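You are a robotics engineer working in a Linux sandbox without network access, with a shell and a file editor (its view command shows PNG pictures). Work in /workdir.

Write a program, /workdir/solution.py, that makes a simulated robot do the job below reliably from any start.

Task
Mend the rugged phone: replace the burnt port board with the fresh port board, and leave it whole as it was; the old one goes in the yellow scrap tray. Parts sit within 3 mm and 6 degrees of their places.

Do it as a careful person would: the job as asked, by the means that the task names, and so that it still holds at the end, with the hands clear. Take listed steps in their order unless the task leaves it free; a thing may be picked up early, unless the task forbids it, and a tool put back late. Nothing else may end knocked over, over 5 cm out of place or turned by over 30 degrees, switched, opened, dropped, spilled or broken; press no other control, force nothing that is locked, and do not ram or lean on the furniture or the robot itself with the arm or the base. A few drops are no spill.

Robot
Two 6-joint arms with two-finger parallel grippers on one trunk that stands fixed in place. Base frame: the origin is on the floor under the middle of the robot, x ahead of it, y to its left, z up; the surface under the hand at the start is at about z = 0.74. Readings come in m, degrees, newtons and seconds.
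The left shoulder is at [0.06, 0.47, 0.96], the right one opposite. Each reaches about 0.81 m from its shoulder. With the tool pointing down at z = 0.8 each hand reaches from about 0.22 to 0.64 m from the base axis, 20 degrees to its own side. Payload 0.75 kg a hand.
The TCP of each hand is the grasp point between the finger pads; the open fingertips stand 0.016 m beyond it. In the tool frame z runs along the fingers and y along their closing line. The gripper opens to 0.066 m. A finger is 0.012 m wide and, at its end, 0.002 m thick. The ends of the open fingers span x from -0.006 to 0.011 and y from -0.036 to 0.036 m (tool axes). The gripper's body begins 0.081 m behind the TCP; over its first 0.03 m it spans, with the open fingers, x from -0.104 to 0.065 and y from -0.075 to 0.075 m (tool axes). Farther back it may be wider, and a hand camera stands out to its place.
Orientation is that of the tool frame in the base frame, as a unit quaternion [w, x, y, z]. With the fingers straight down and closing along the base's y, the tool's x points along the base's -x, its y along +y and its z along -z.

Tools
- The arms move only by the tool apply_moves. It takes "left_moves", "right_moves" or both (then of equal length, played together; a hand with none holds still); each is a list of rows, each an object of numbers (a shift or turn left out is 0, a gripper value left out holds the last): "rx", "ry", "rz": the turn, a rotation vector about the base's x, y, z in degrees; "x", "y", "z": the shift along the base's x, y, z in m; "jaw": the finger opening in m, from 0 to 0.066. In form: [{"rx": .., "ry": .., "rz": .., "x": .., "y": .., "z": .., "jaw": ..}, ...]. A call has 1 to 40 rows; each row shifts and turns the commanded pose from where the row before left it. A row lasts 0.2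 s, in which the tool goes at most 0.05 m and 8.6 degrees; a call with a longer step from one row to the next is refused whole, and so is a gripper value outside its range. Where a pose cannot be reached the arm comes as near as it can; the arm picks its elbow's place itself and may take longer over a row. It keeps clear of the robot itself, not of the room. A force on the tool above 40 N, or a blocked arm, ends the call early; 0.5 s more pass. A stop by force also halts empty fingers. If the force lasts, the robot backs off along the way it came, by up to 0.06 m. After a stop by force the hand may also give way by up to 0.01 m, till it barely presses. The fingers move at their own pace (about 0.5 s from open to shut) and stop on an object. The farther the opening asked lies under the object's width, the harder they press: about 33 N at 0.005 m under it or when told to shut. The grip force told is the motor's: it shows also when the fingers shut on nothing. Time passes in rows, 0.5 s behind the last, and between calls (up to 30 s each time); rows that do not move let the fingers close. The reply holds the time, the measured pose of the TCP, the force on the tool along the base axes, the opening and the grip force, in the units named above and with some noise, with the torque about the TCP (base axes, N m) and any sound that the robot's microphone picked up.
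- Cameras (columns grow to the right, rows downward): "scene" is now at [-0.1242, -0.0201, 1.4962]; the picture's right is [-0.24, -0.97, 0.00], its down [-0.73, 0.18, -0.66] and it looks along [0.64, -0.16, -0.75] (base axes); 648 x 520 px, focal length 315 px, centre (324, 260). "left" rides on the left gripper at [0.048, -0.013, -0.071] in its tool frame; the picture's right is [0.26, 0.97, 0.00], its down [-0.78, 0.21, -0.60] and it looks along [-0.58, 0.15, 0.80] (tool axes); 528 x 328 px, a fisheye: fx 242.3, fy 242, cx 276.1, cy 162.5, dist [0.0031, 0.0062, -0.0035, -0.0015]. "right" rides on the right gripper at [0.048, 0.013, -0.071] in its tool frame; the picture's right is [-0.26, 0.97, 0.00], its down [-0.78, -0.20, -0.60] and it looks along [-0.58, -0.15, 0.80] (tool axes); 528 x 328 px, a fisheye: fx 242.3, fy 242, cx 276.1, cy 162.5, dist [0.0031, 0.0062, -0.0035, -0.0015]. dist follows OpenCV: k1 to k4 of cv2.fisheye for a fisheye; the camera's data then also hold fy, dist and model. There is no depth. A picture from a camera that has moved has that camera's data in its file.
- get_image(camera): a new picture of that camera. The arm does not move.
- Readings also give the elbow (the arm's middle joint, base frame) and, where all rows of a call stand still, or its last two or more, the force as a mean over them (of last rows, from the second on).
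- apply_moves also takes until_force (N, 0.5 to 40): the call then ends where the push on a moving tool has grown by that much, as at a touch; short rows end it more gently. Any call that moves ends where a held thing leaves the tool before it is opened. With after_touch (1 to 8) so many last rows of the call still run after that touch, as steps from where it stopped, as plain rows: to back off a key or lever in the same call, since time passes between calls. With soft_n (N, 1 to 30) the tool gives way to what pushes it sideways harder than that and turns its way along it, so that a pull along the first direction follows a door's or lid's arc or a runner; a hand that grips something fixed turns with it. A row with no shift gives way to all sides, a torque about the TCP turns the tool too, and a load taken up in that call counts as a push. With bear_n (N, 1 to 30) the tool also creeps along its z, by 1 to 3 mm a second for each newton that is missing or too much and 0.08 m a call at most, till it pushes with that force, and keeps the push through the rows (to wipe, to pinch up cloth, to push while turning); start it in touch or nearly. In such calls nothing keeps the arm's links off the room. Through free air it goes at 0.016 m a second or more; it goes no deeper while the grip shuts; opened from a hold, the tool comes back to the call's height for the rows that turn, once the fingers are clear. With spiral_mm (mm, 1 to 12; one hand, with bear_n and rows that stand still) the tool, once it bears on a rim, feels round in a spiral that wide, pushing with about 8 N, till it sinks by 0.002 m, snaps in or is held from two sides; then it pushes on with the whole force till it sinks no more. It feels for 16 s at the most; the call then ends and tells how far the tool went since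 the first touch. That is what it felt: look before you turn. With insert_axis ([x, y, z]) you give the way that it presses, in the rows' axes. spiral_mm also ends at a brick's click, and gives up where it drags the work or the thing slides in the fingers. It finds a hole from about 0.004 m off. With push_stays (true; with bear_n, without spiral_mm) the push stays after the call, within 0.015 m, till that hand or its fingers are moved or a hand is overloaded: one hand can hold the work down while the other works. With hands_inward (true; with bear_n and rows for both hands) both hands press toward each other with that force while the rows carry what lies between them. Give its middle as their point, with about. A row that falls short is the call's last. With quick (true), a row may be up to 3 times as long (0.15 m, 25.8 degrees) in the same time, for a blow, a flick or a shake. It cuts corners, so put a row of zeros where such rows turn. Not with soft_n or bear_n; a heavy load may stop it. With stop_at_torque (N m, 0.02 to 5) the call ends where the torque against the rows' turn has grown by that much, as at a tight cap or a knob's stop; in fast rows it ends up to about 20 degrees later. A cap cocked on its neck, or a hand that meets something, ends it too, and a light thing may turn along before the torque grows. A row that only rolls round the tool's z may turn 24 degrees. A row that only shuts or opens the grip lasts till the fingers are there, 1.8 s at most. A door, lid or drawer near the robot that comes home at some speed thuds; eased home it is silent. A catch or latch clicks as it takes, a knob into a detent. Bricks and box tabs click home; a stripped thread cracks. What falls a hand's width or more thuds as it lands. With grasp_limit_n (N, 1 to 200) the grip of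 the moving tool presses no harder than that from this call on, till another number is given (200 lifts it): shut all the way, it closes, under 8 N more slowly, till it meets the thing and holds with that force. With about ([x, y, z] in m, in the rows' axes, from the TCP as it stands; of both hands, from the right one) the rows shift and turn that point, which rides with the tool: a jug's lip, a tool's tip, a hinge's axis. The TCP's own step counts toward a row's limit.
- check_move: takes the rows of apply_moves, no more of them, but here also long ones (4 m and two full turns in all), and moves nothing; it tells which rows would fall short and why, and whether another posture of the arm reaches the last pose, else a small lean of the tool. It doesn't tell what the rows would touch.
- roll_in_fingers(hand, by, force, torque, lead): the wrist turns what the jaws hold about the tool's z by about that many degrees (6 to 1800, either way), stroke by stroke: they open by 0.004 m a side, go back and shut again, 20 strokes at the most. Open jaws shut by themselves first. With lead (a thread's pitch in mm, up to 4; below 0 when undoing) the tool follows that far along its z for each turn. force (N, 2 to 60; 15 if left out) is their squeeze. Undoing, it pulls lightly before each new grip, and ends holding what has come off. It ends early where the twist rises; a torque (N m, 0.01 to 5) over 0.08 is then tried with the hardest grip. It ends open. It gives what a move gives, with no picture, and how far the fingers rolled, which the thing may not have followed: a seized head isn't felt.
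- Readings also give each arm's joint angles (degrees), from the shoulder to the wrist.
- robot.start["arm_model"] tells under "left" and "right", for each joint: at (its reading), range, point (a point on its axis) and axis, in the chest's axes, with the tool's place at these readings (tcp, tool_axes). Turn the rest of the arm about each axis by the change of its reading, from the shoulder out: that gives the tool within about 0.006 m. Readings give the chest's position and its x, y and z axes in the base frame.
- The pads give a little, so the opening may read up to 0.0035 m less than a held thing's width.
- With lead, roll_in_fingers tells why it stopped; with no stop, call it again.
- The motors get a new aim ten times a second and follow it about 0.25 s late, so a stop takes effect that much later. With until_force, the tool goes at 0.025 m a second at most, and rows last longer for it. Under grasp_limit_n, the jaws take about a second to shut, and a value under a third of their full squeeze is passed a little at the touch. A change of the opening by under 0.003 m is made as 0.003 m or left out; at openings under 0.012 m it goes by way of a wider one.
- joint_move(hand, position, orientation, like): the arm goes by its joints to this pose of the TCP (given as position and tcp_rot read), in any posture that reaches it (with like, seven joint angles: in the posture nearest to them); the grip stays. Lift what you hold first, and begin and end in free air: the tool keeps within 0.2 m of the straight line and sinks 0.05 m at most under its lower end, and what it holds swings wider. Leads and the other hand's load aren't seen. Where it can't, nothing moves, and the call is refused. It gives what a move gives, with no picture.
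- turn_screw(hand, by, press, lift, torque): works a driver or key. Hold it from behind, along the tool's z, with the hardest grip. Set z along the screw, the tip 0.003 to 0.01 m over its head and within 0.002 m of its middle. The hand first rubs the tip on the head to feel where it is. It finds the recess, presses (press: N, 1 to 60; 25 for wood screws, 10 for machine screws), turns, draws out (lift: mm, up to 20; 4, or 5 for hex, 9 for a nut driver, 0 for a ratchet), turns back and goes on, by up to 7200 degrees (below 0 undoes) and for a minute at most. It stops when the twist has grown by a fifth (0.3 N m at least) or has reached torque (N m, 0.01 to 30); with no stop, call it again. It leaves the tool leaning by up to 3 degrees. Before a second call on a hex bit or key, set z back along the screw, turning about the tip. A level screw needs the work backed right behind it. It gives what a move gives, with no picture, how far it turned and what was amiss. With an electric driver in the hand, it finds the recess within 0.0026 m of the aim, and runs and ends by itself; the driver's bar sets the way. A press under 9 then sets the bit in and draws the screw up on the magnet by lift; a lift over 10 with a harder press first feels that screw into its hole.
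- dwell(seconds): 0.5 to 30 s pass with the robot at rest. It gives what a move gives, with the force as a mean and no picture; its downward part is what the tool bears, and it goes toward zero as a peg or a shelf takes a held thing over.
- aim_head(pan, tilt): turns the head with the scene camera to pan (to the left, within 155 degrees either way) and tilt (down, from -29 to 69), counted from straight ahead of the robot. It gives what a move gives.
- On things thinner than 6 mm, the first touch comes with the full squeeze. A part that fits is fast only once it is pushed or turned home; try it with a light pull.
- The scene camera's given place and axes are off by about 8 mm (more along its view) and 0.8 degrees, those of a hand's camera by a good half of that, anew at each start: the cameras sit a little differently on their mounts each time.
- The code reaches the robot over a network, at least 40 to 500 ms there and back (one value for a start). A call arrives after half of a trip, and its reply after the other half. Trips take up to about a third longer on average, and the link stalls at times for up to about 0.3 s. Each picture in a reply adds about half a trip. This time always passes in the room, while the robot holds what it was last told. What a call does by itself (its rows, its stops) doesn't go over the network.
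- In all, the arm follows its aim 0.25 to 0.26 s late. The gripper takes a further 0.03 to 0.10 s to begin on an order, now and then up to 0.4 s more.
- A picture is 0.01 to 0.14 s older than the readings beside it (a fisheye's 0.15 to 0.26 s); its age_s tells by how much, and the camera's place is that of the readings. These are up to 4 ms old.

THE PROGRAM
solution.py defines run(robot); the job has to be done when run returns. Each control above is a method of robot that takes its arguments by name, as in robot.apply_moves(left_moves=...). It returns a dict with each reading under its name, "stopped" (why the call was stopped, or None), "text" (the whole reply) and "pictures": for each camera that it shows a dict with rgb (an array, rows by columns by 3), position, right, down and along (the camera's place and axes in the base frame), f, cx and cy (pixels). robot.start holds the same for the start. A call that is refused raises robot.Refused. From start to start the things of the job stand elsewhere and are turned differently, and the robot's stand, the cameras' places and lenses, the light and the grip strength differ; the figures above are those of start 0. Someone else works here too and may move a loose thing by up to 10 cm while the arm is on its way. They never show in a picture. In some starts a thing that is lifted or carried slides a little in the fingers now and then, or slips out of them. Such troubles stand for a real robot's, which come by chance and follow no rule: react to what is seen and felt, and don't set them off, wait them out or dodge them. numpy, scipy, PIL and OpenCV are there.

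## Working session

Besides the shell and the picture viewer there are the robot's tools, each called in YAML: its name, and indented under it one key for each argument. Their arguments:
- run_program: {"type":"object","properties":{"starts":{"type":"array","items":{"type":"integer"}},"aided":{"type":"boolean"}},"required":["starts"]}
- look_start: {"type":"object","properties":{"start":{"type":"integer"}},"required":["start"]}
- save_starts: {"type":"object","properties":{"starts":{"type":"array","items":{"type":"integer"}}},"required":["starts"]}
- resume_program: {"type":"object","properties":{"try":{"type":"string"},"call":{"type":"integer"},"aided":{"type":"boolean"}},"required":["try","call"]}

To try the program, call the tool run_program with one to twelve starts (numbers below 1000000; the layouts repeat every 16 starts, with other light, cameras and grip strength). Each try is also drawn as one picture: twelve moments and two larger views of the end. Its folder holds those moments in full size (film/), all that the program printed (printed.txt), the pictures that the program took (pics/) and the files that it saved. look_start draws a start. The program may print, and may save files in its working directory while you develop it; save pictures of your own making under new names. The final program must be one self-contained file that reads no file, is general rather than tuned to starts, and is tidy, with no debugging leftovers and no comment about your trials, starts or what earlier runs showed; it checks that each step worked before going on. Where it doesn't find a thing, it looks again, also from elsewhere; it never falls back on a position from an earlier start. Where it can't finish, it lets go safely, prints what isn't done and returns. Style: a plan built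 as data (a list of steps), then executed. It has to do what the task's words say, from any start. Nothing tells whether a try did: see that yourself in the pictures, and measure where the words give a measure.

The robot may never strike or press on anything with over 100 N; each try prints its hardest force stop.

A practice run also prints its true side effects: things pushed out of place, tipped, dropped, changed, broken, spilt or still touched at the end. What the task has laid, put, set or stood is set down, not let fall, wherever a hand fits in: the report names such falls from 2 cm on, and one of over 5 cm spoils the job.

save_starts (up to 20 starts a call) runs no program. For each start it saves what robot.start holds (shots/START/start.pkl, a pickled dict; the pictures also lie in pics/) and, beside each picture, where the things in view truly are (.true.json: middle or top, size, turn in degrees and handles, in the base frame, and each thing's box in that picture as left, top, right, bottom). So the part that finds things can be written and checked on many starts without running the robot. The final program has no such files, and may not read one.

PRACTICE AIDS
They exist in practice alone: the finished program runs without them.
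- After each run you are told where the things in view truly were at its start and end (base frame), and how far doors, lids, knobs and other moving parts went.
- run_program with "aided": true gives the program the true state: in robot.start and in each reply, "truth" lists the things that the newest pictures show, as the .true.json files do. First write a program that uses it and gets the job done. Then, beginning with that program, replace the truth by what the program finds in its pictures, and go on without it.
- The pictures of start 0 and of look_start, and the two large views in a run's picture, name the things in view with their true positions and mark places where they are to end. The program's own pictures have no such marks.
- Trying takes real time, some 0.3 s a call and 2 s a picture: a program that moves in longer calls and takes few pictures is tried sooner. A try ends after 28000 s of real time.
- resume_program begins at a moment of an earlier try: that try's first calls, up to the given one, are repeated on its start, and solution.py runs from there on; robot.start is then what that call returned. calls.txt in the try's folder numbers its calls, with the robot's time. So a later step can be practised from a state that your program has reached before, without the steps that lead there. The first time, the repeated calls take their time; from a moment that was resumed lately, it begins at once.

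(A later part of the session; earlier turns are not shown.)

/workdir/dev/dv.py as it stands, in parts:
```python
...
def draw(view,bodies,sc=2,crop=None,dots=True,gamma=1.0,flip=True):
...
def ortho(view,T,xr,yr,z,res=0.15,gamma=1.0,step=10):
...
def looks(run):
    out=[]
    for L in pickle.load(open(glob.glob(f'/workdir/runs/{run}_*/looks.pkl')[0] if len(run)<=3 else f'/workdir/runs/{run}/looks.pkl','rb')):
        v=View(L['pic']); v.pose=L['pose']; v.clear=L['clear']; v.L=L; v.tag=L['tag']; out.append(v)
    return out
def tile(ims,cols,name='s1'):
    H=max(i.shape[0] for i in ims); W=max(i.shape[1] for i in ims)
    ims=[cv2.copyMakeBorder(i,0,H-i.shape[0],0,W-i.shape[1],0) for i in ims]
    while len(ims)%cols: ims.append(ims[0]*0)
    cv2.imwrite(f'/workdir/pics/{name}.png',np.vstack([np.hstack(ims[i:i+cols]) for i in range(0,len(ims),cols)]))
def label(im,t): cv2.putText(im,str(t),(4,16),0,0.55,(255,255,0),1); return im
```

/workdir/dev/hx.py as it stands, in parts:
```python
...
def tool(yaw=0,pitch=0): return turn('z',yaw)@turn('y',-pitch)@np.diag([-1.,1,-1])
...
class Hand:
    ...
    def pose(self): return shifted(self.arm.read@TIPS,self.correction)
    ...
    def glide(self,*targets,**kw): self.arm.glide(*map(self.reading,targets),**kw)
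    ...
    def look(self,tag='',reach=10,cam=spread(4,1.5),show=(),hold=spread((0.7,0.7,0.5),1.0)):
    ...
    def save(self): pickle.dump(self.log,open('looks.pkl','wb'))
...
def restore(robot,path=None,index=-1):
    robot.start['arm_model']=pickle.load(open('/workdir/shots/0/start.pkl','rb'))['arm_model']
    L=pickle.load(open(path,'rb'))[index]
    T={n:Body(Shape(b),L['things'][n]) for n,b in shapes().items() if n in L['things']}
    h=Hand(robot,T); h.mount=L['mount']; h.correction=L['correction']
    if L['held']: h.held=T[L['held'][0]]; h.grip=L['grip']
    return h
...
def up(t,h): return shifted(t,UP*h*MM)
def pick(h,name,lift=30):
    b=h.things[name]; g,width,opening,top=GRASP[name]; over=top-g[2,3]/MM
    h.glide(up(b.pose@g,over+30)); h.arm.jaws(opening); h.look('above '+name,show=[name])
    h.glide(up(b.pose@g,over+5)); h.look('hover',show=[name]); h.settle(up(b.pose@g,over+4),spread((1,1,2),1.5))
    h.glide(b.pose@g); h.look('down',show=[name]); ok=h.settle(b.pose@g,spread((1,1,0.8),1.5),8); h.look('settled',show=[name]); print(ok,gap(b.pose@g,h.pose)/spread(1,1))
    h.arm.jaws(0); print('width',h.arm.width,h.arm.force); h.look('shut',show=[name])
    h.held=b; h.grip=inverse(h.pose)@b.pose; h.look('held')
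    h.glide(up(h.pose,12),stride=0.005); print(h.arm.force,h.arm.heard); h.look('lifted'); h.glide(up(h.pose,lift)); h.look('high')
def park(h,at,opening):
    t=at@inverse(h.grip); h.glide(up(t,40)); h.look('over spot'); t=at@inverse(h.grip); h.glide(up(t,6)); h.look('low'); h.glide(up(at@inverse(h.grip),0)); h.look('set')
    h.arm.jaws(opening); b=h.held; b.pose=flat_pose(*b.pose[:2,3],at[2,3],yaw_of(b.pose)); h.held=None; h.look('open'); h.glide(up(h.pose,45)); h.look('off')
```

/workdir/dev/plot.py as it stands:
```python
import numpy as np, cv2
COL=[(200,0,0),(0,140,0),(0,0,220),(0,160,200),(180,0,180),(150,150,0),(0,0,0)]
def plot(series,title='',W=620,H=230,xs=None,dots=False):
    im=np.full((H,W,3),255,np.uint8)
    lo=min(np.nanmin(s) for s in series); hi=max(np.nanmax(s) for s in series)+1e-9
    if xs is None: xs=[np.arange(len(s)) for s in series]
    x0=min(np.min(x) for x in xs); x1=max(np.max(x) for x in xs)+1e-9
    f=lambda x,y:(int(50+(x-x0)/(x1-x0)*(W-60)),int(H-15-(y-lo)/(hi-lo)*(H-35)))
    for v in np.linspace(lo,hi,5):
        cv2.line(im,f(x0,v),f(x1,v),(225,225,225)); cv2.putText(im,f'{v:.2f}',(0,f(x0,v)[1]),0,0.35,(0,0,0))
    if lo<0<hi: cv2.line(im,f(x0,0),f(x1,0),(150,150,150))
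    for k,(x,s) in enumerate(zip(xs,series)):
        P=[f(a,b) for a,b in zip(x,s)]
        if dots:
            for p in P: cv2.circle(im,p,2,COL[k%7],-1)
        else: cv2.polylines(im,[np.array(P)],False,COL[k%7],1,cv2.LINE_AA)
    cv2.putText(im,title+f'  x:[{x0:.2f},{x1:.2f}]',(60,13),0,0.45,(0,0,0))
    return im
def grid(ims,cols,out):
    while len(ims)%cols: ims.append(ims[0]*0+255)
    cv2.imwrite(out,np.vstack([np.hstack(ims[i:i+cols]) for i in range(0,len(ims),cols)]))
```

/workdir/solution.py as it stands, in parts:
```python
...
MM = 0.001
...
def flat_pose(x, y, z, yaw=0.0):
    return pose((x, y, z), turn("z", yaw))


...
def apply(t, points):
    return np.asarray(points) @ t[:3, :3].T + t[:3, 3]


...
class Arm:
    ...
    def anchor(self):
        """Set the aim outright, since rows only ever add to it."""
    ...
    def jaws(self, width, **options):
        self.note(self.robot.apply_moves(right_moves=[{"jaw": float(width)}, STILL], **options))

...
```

View /workdir/pics/s1.png

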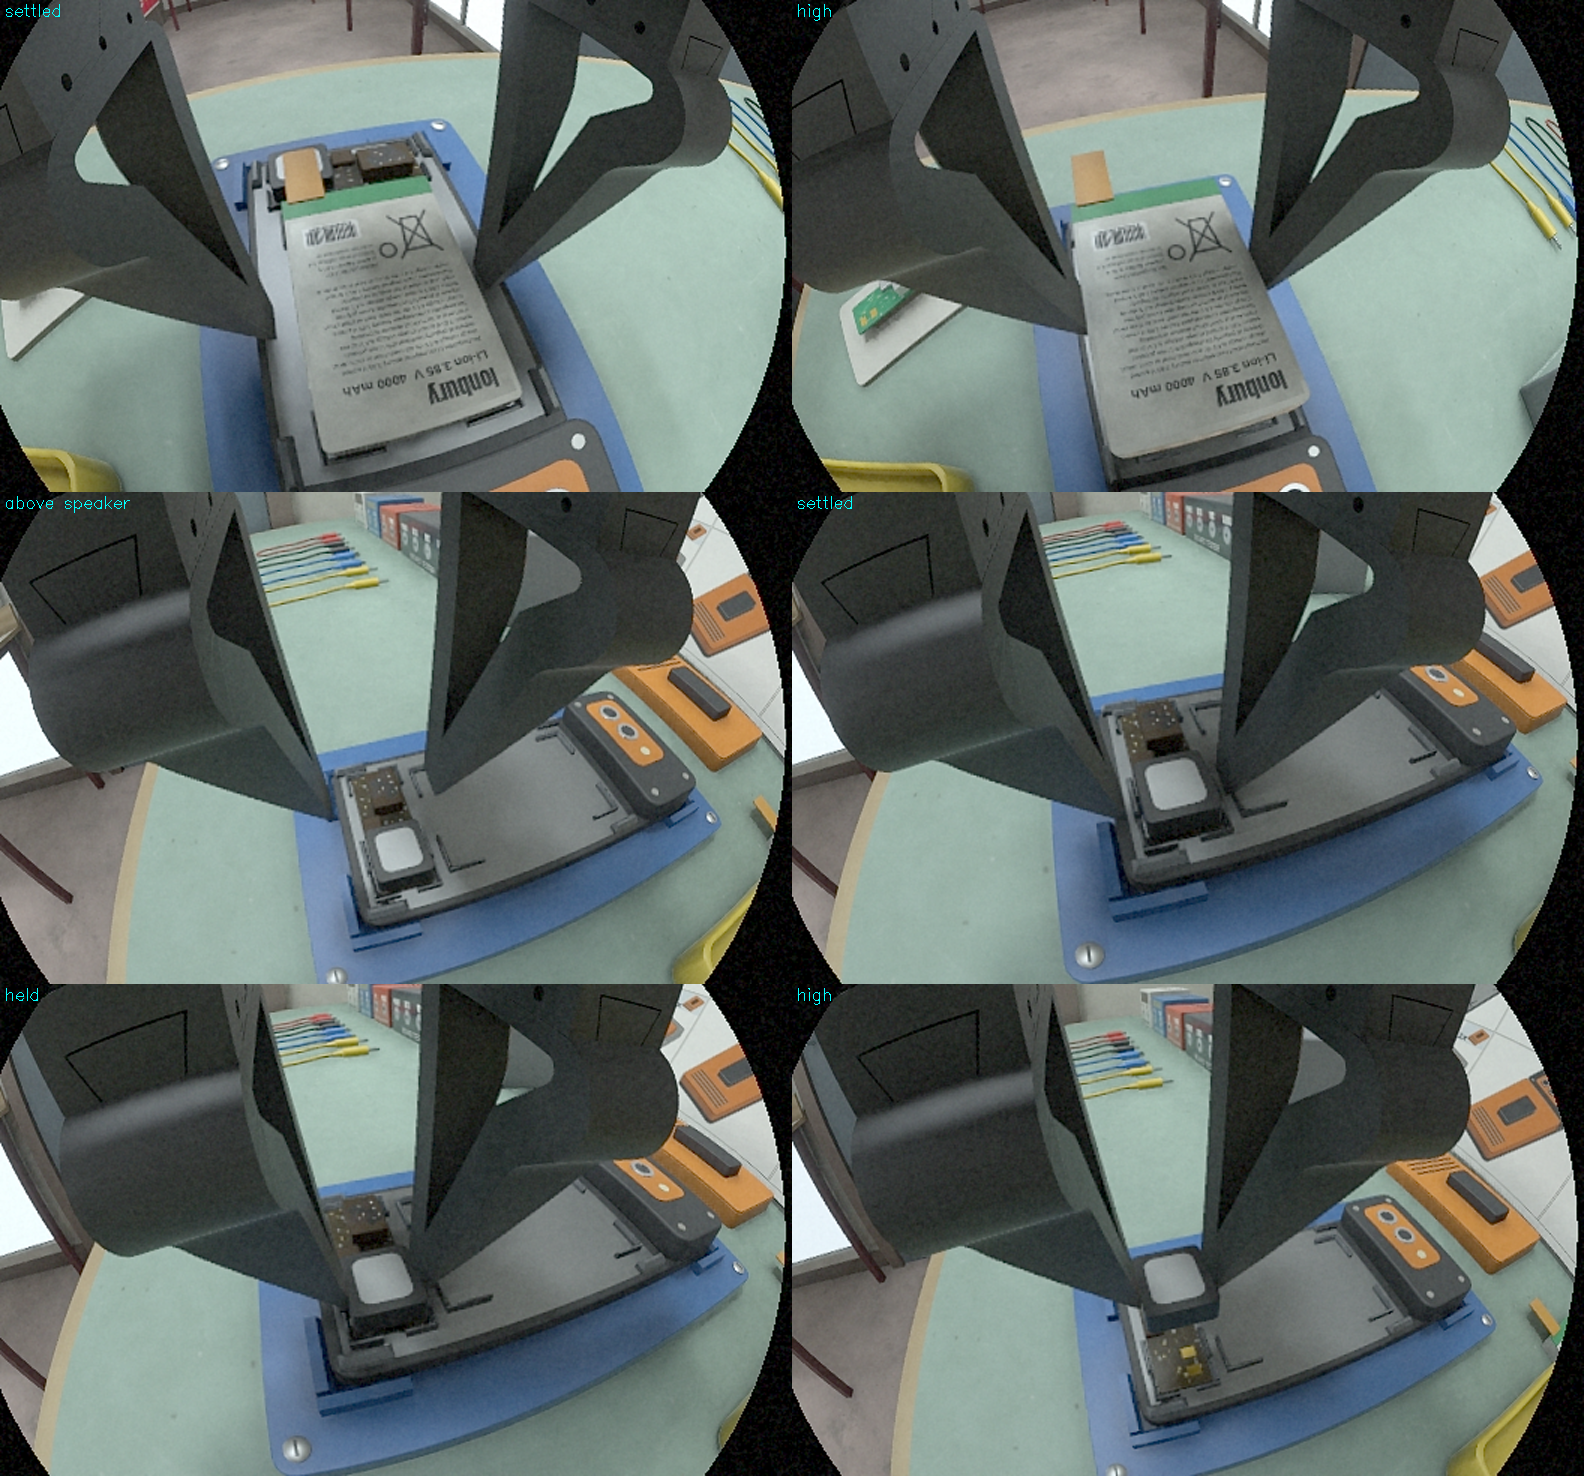

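```bash
cd /workdir; tail -1 runs/023_start0/calls.txt; cat > dev/e19.py <<'E'
def aimed(h,p,R,d):
    c=pose((0,0,0),R)@h.mount
    return pose(np.array(p)-c[:3,3]-c[:3,2]*d,R)
def run(robot):
    h=restore(robot,'/workdir/runs/023_start0/looks.pkl')
    try:
        h.arm.anchor()
        pick(h,'burnt',45); t=h.things['tray'].pose
        park(h,flat_pose(*t[:2,3],0.744,0),0.02)
        Ph=h.things['phone'].pose; h.arm.jaws(0.066)
        for p,yaw,pitch,z in (((0,62),0,12,14),((0,62),-30,14,14),((0,62),45,8,14),((0,50),90,8,14),((0,50),135,0,14),((-10,62),178,-5,14),((0,0),178,0,22),((0,0),90,0,22),((0,-15),45,0,25),((0,-15),0,5,25)):
            T=pose(apply(Ph,np.r_[p,z]*MM),tool(yaw,pitch))
            try: h.glide(up(h.pose,15),up(T,15),up(T,3))
            except Trouble as e: print(e,p,yaw); continue
            h.look('empty')
        F=h.things['fresh'].pose
        h.glide(up(h.pose,30))
        for yaw,pitch in ((0,16),(-40,16),(60,10),(120,0)):
            T=F@pose((0.01,0,0.016),tool(yaw,pitch))
            try: h.glide(up(h.pose,10),up(T,15),up(T,3))
            except Trouble as e: print(e,p,yaw); continue
            h.look('fresh')
        h.glide(up(h.pose,30)); h.look('end')
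    finally: h.save()
E
cat src/{a_geom,c_model,b_vision,d_arm}.py dev/hx.py dev/e19.py > solution.py
```

```text
142 163.8 s get_image
```

resume_program:
  try: "023_start0"
  call: 142
  aided: true

```text
start 0: the program ran to its end; ended at 246 s after 60 calls; force stops 0; side effects: none; picture: runs/024_start0/film.png
truly, at the start (base frame, m): fresh port board middle [0.36, -0.071, 0.756], turned -150.0 degrees; orange back cover middle [0.5, -0.116, 0.768], turned 180.0 degrees; yellow scrap tray top [0.35, -0.205, 0.744], turned -180.0 degrees; leaflet middle [0.529, -0.468, 0.873], turned 174.0 degrees; yellow scrap tray middle [0.35, -0.205, 0.752], turned -180.0 degrees; rugged phone middle [0.5, -0.135, 0.759], turned 180.0 degrees; board rest middle [0.36, -0.071, 0.746], turned -150.0 degrees
truly, at the end (base frame, m): fresh port board middle [0.36, -0.071, 0.756], turned -150.0 degrees; speaker module middle [0.406, -0.125, 0.744], turned -179.0 degrees; large battery middle [0.391, -0.294, 0.745], turned 90.0 degrees; orange back cover middle [0.534, -0.31, 0.751], turned 90.0 degrees; burnt port board middle [0.349, -0.206, 0.748], turned 180.0 degrees; yellow scrap tray top [0.35, -0.205, 0.744], turned 180.0 degrees; board rest middle [0.36, -0.071, 0.746], turned -150.0 degrees; yellow scrap tray middle [0.35, -0.205, 0.752], turned 180.0 degrees; rugged phone middle [0.5, -0.135, 0.759], turned 180.0 degrees; leaflet middle [0.529, -0.468, 0.873], turned 174.0 degrees
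-0.08  0.13] holder:0.99/252 phone:0.78/214 speaker:0.99/68 battery:0.98/168 cover:0.96/71 fresh:0.57/108 rest:1.00/88 tray:0.95/101
196 empty tips [ 0.18 62.22 19.31] dcorr [ 1.02 -1.15 -0.66 -0.26 -0.65  0.28] holder:0.96/253 phone:0.89/542 cover:0.99/180
199 empty tips [-0.76 62.27 15.92] dcorr [ 0.24  0.5  -0.84 -0.21 -0.52  0.28] holder:0.88/252 phone:0.91/441 speaker:0.91/68 battery:0.94/141 cover:0.97/38 tray:0.53/121
203 empty tips [-1.61 64.12 18.89] dcorr [ 0.17 -0.03  0.9  -0.65  0.87 -0.8 ] holder:0.96/168 phone:0.83/336
206 empty tips [-1.96 51.16 16.6 ] dcorr [ 0.44 -0.26  0.29 -0.68  0.44 -0.29] holder:0.98/133 phone:0.85/213 speaker:1.00/31 fresh:0.65/101 rest:1.00/72
210 empty tips [-0.06 47.19 14.33] dcorr [-1.15 -0.74 -0.72  0.23 -0.61  0.32] holder:0.97/164 phone:0.80/236 fresh:0.81/27 rest:1.00/52 tray:0.42/60
213 empty tips [-9.76 61.03 17.54] dcorr [ 0.06  0.    0.25  0.27  0.13 -0.  ] holder:0.93/123 phone:0.85/324 speaker:0.84/44 fresh:0.73/121 rest:1.00/146
216 empty tips [ 2.61 -2.11 23.27] dcorr [ 0.55 -0.19 -0.34 -0.81 -0.24 -0.22] holder:0.98/189 phone:0.90/534 speaker:0.93/68 cover:0.99/82 fresh:0.72/128 rest:1.00/135 tray:0.50/169
220 empty tips [-0.05 -0.8  26.89] dcorr [-0.01  0.7  -0.09  0.31 -0.05 -0.04] holder:0.98/184 phone:0.84/391 speaker:1.00/68 fresh:0.85/13 rest:1.00/45 tray:0.63/30
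224 empty tips [ -3.09 -12.01  26.38] dcorr [ 1.16  0.5  -0.07 -0.04 -0.16 -0.03] holder:0.98/214 phone:0.91/521 speaker:1.00/15 cover:0.99/145 fresh:0.89/38 rest:1.00/54
227 empty tips [  0.84 -15.94  27.98] dcorr [ 0.28 -0.52  0.72  0.3  -0.27  0.19] holder:0.99/175 phone:0.89/526 battery:0.96/26 cover:0.90/241
232 fresh tips [-135.4    72.09   22.73] dcorr [-2.59  1.72  0.84  1.21  1.69 -0.09] holder:0.96/291 phone:0.75/209 speaker:0.93/68 cover:0.91/184 fresh:0.94/129 rest:1.00/120 tray:0.74/101
235 fresh tips [-132.45   67.55   18.56] dcorr [-1.26 -0.18 -2.11  0.27 -0.82  0.47] holder:0.98/223 phone:0.75/540 speaker:0.98/57 battery:1.00/36 cover:0.98/47 fresh:0.70/125 rest:0.98/133 tray:0.56/141
240 fresh tips [-131.53   69.47   24.08] dcorr [ 1.94 -0.53  1.55 -1.73  0.72 -0.9 ] holder:0.99/181 phone:0.85/274 speaker:1.00/52 fresh:0.76/135 rest:1.00/129
244 fresh tips [-132.14   67.59   24.46] dcorr [-1.74 -0.63 -0.73 -0.29 -0.76  0.05] holder:0.92/74 fresh:0.83/133 rest:1.00/133 tray:0.49/77
246 end tips [-132.15   67.66   52.1 ] dcorr [-0.03 -0.07 -0.19  0.54 -0.03  0.17] holder:0.96/75 fresh:0.97/135 rest:1.00/139 tray:0.53/86
```

```bash
cd /workdir; cut -c1-200 runs/024_start0/printed.txt | head -28; cat > /tmp/o.py <<'E'
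exec(open('/workdir/dev/dv.py').read())
V=looks('024'); print([(i,v.tag) for i,v in enumerate(V)])
E=[v for v in V if v.tag=='empty']
tile([label(ortho(v,v.L['things']['phone'],(-42,42),(36,86),7,0.1,0.5),i) for i,v in enumerate(E[:6])],2)
tile([label(draw(V[i],[],1.5,gamma=0.6),V[i].tag) for i in (5,7,20,22,23,25)],2,'s2')
E
python3 /tmp/o.py
```

```text
168 above burnt tips [13.14 58.25 45.76] dcorr [ 0.27 -1.2  -0.46  0.23 -0.54  0.68] holder:0.97/187 phone:0.90/611 burnt:0.76/90 cover:0.91/385
     burnt [ 0.14 62.46  7.    0.   -0.   -2.27]
170 hover tips [12.25 58.26 21.18] dcorr [ 0.14  0.09 -0.16  0.13  0.18  0.01] holder:0.98/120 phone:0.92/571 burnt:0.71/122 cover:0.99/220
     burnt [ 0.23 62.17  7.    0.   -0.   -1.26]
173 down tips [14.06 60.54 14.55] dcorr [-0.07 -0.22  0.22  0.02  0.17 -0.  ] holder:1.00/96 phone:0.92/569 burnt:0.77/119 cover:0.99/179
     burnt [ 0.33 62.06  7.    0.   -0.   -1.18]
175 settled tips [14.09 60.26 10.52] dcorr [ 0.28  0.31  0.05  0.14 -0.06  0.09] holder:0.99/89 phone:0.91/555 burnt:0.74/122 cover:0.99/159
     burnt [ 0.13 61.76  7.    0.   -0.   -1.62]
True [-0.61 -0.63  0.48 -0.15 -0.11 -0.26]
width 0.0109 [-3.3 -3.4  0.6]
176 shut tips [13.37 59.91 11.32] dcorr [-0.29 -0.12  0.1  -0.03  0.04 -0.05] holder:0.99/95 phone:0.93/566 burnt:0.59/97 cover:0.99/176
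     burnt [-0.12 61.82  7.    0.   -0.   -1.75]
176 held tips [13.38 59.91 11.48] dcorr [ 0.01 -0.02  0.16  0.07  0.01  0.02] holder:1.00/95 phone:0.92/568 burnt:0.69/72 cover:0.98/175
     in hand [13.83 -1.62  3.37] at [-0.35 61.96  7.95 -0.31 -0.61 -1.85]
[ 6.   6.  -1.7] []
179 lifted tips [13.43 59.92 18.48] dcorr [ 0.08  0.18  0.09 -0.04 -0.1   0.02] holder:1.00/108 phone:0.92/563 burnt:0.82/98 cover:0.99/207
     in hand [13.69 -1.99  3.47] at [-0.25 61.79 14.94 -0.6  -0.24  0.32]
181 high tips [13.34 61.41 61.02] dcorr [-0.44  0.01  0.24 -0.2  -0.26 -0.08] holder:0.94/194 phone:0.91/559 burnt:0.91/98 cover:0.92/389
     in hand [13.67 -1.91  3.52] at [-0.3  63.29 57.41 -0.67 -0.3  -0.07]
184 over spot tips [-137.32  -68.97   36.8 ] dcorr [-0.69  0.27 -0.18 -0.14  0.8  -0.61] holder:0.98/260 phone:0.67/123 burnt:0.92/98 speaker:0.99/68 battery:0.99/145 cover:0.95/38 fresh:0.62/113 rest
     in hand [13.79 -1.92  3.73] at [-151.12  -66.73   33.28    0.03    0.9    -1.31]
186 low tips [-139.97  -73.83    2.15] dcorr [-0.84  0.22 -0.23  0.06  0.15  0.02] holder:0.97/201 phone:0.66/116 speaker:0.95/43 battery:1.00/73 cover:0.91/57 fresh:0.63/73 rest:1.00/67 tray:0.95/86
     in hand [13.79 -1.92  3.73] at [-153.75  -71.73   -1.52   -0.26    0.28   -0.8 ]
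188 set tips [-137.45  -71.85   -1.4 ] dcorr [ 0.1  -0.01  0.02  0.08  0.07  0.  ] holder:0.96/197 phone:0.66/142 speaker:0.95/39 battery:1.00/71 cover:0.93/43 fresh:0.61/70 rest:1.00/66 tray:0.94/87
     in hand [13.79 -1.92  3.73] at [-151.22  -69.82   -5.17    0.14   -0.15   -0.4 ]
189 open tips [-137.78  -72.23   -1.42] dcorr [-0.01 -0.03 -0.01 -0.01  0.02 -0.  ] holder:0.97/147 phone:0.82/152 speaker:0.97/32 battery:1.00/68 cover:0.98/91 fresh:0.61/71 rest:1.00/66 tray:0.94/88
191 off tips [-135.15  -70.97   45.26] dcorr [ 0.57  0.16  0.27  0.02 -0.08  0.13] holder:0.99/252 phone:0.78/214 speaker:0.99/68 battery:0.98/168 cover:0.96/71 fresh:0.57/108 rest:1.00/88 tray:0.95/1
196 empty tips [ 0.18 62.22 19.31] dcorr [ 1.02 -1.15 -0.66 -0.26 -0.65  0.28] holder:0.96/253 phone:0.89/542 cover:0.99/180
[(0, 'above burnt'), (1, 'hover'), (2, 'down'), (3, 'settled'), (4, 'shut'), (5, 'held'), (6, 'lifted'), (7, 'high'), (8, 'over spot'), (9, 'low'), (10, 'set'), (11, 'open'), (12, 'off'), (13, 'empty'), (14, 'empty'), (15, 'empty'), (16, 'empty'), (17, 'empty'), (18, 'empty'), (19, 'empty'), (20, 'empty'), (21, 'empty'), (22, 'empty'), (23, 'fresh'), (24, 'fresh'), (25, 'fresh'), (26, 'fresh'), (27, 'end')]
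```

View /workdir/pics/s1.png

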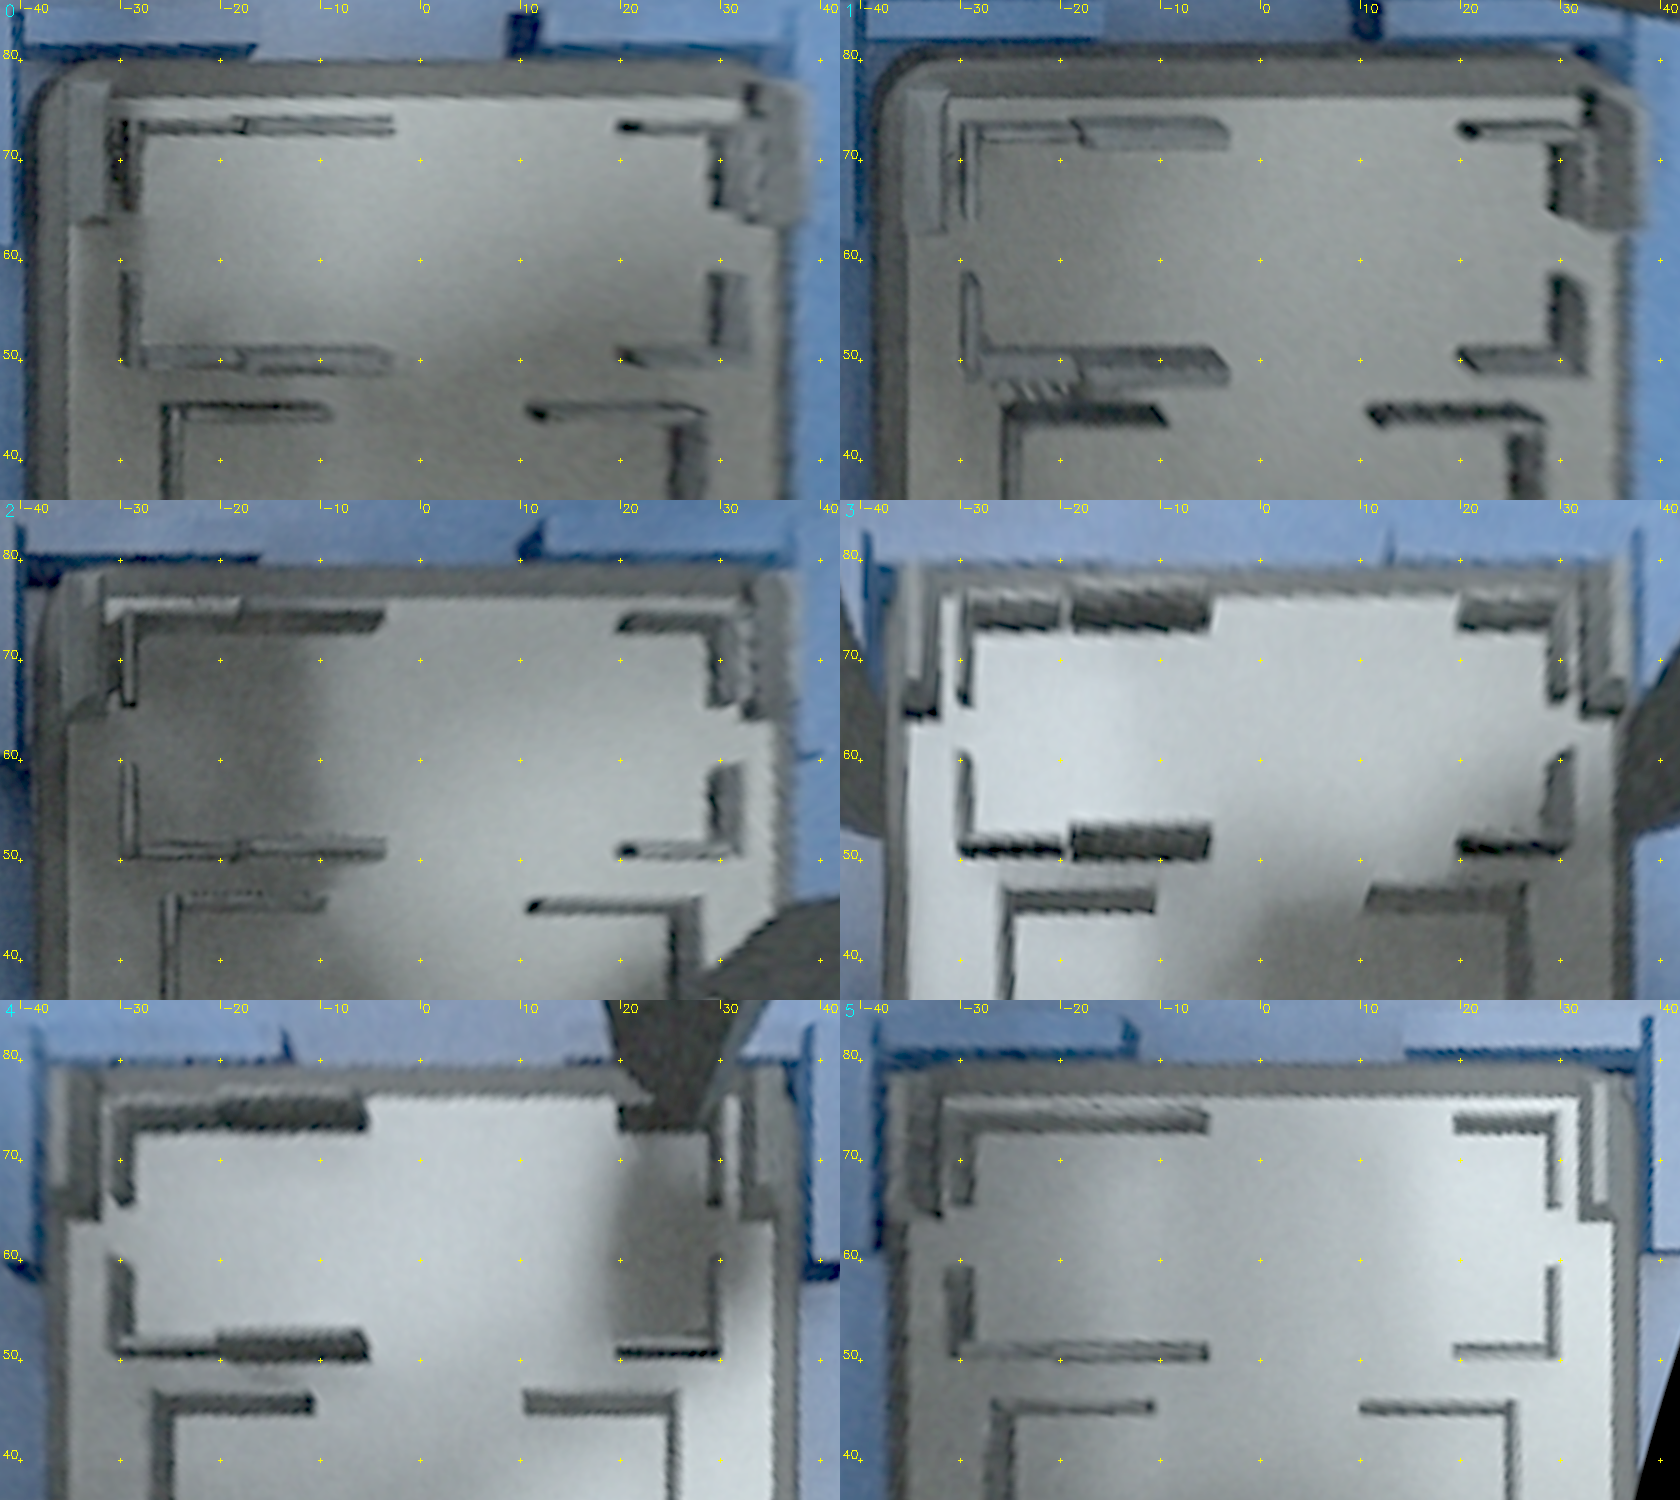

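View /workdir/pics/s2.png

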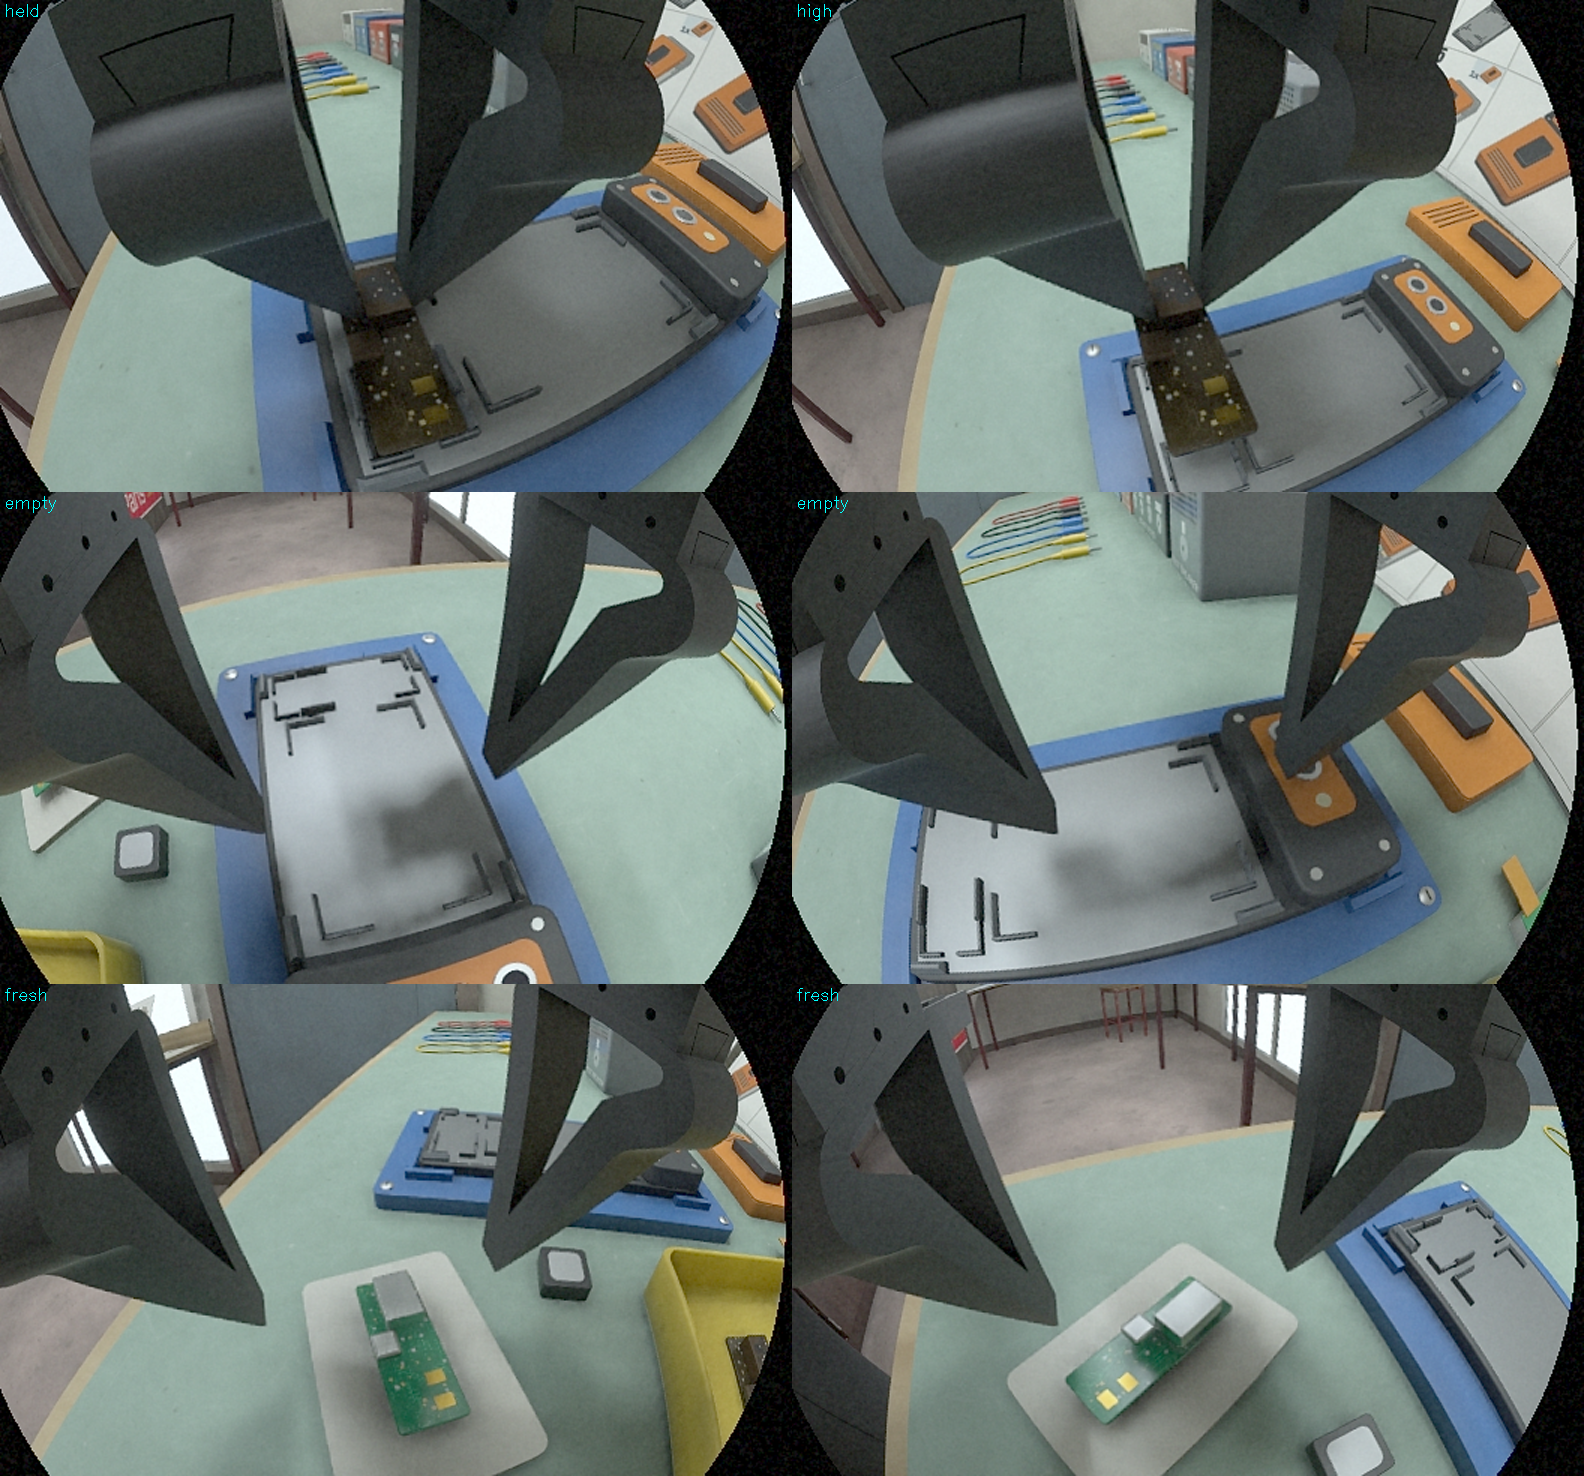

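```bash
cd /workdir; cat > /tmp/o.py <<'E'
exec(open('/workdir/dev/dv.py').read())
V=looks('024')
ims=[label(ortho(V[i],V[i].L['things']['fresh'],(-32,32),(-16,16),1.2,0.08,0.7,5),i) for i in (23,24,25,26)]
ims+=[label(ortho(V[i],V[i].L['things']['speaker'],(-32,32),(-16,16),8,0.08,0.6,5),i) for i in (23,25)]
ims+=[label(ortho(V[i],V[i].L['things']['phone'],(-42,42),(-50,-10),7,0.105,0.6,10),i) for i in (20,22)]
tile(ims,2)
E
python3 /tmp/o.py
```

```text
(no output)
```

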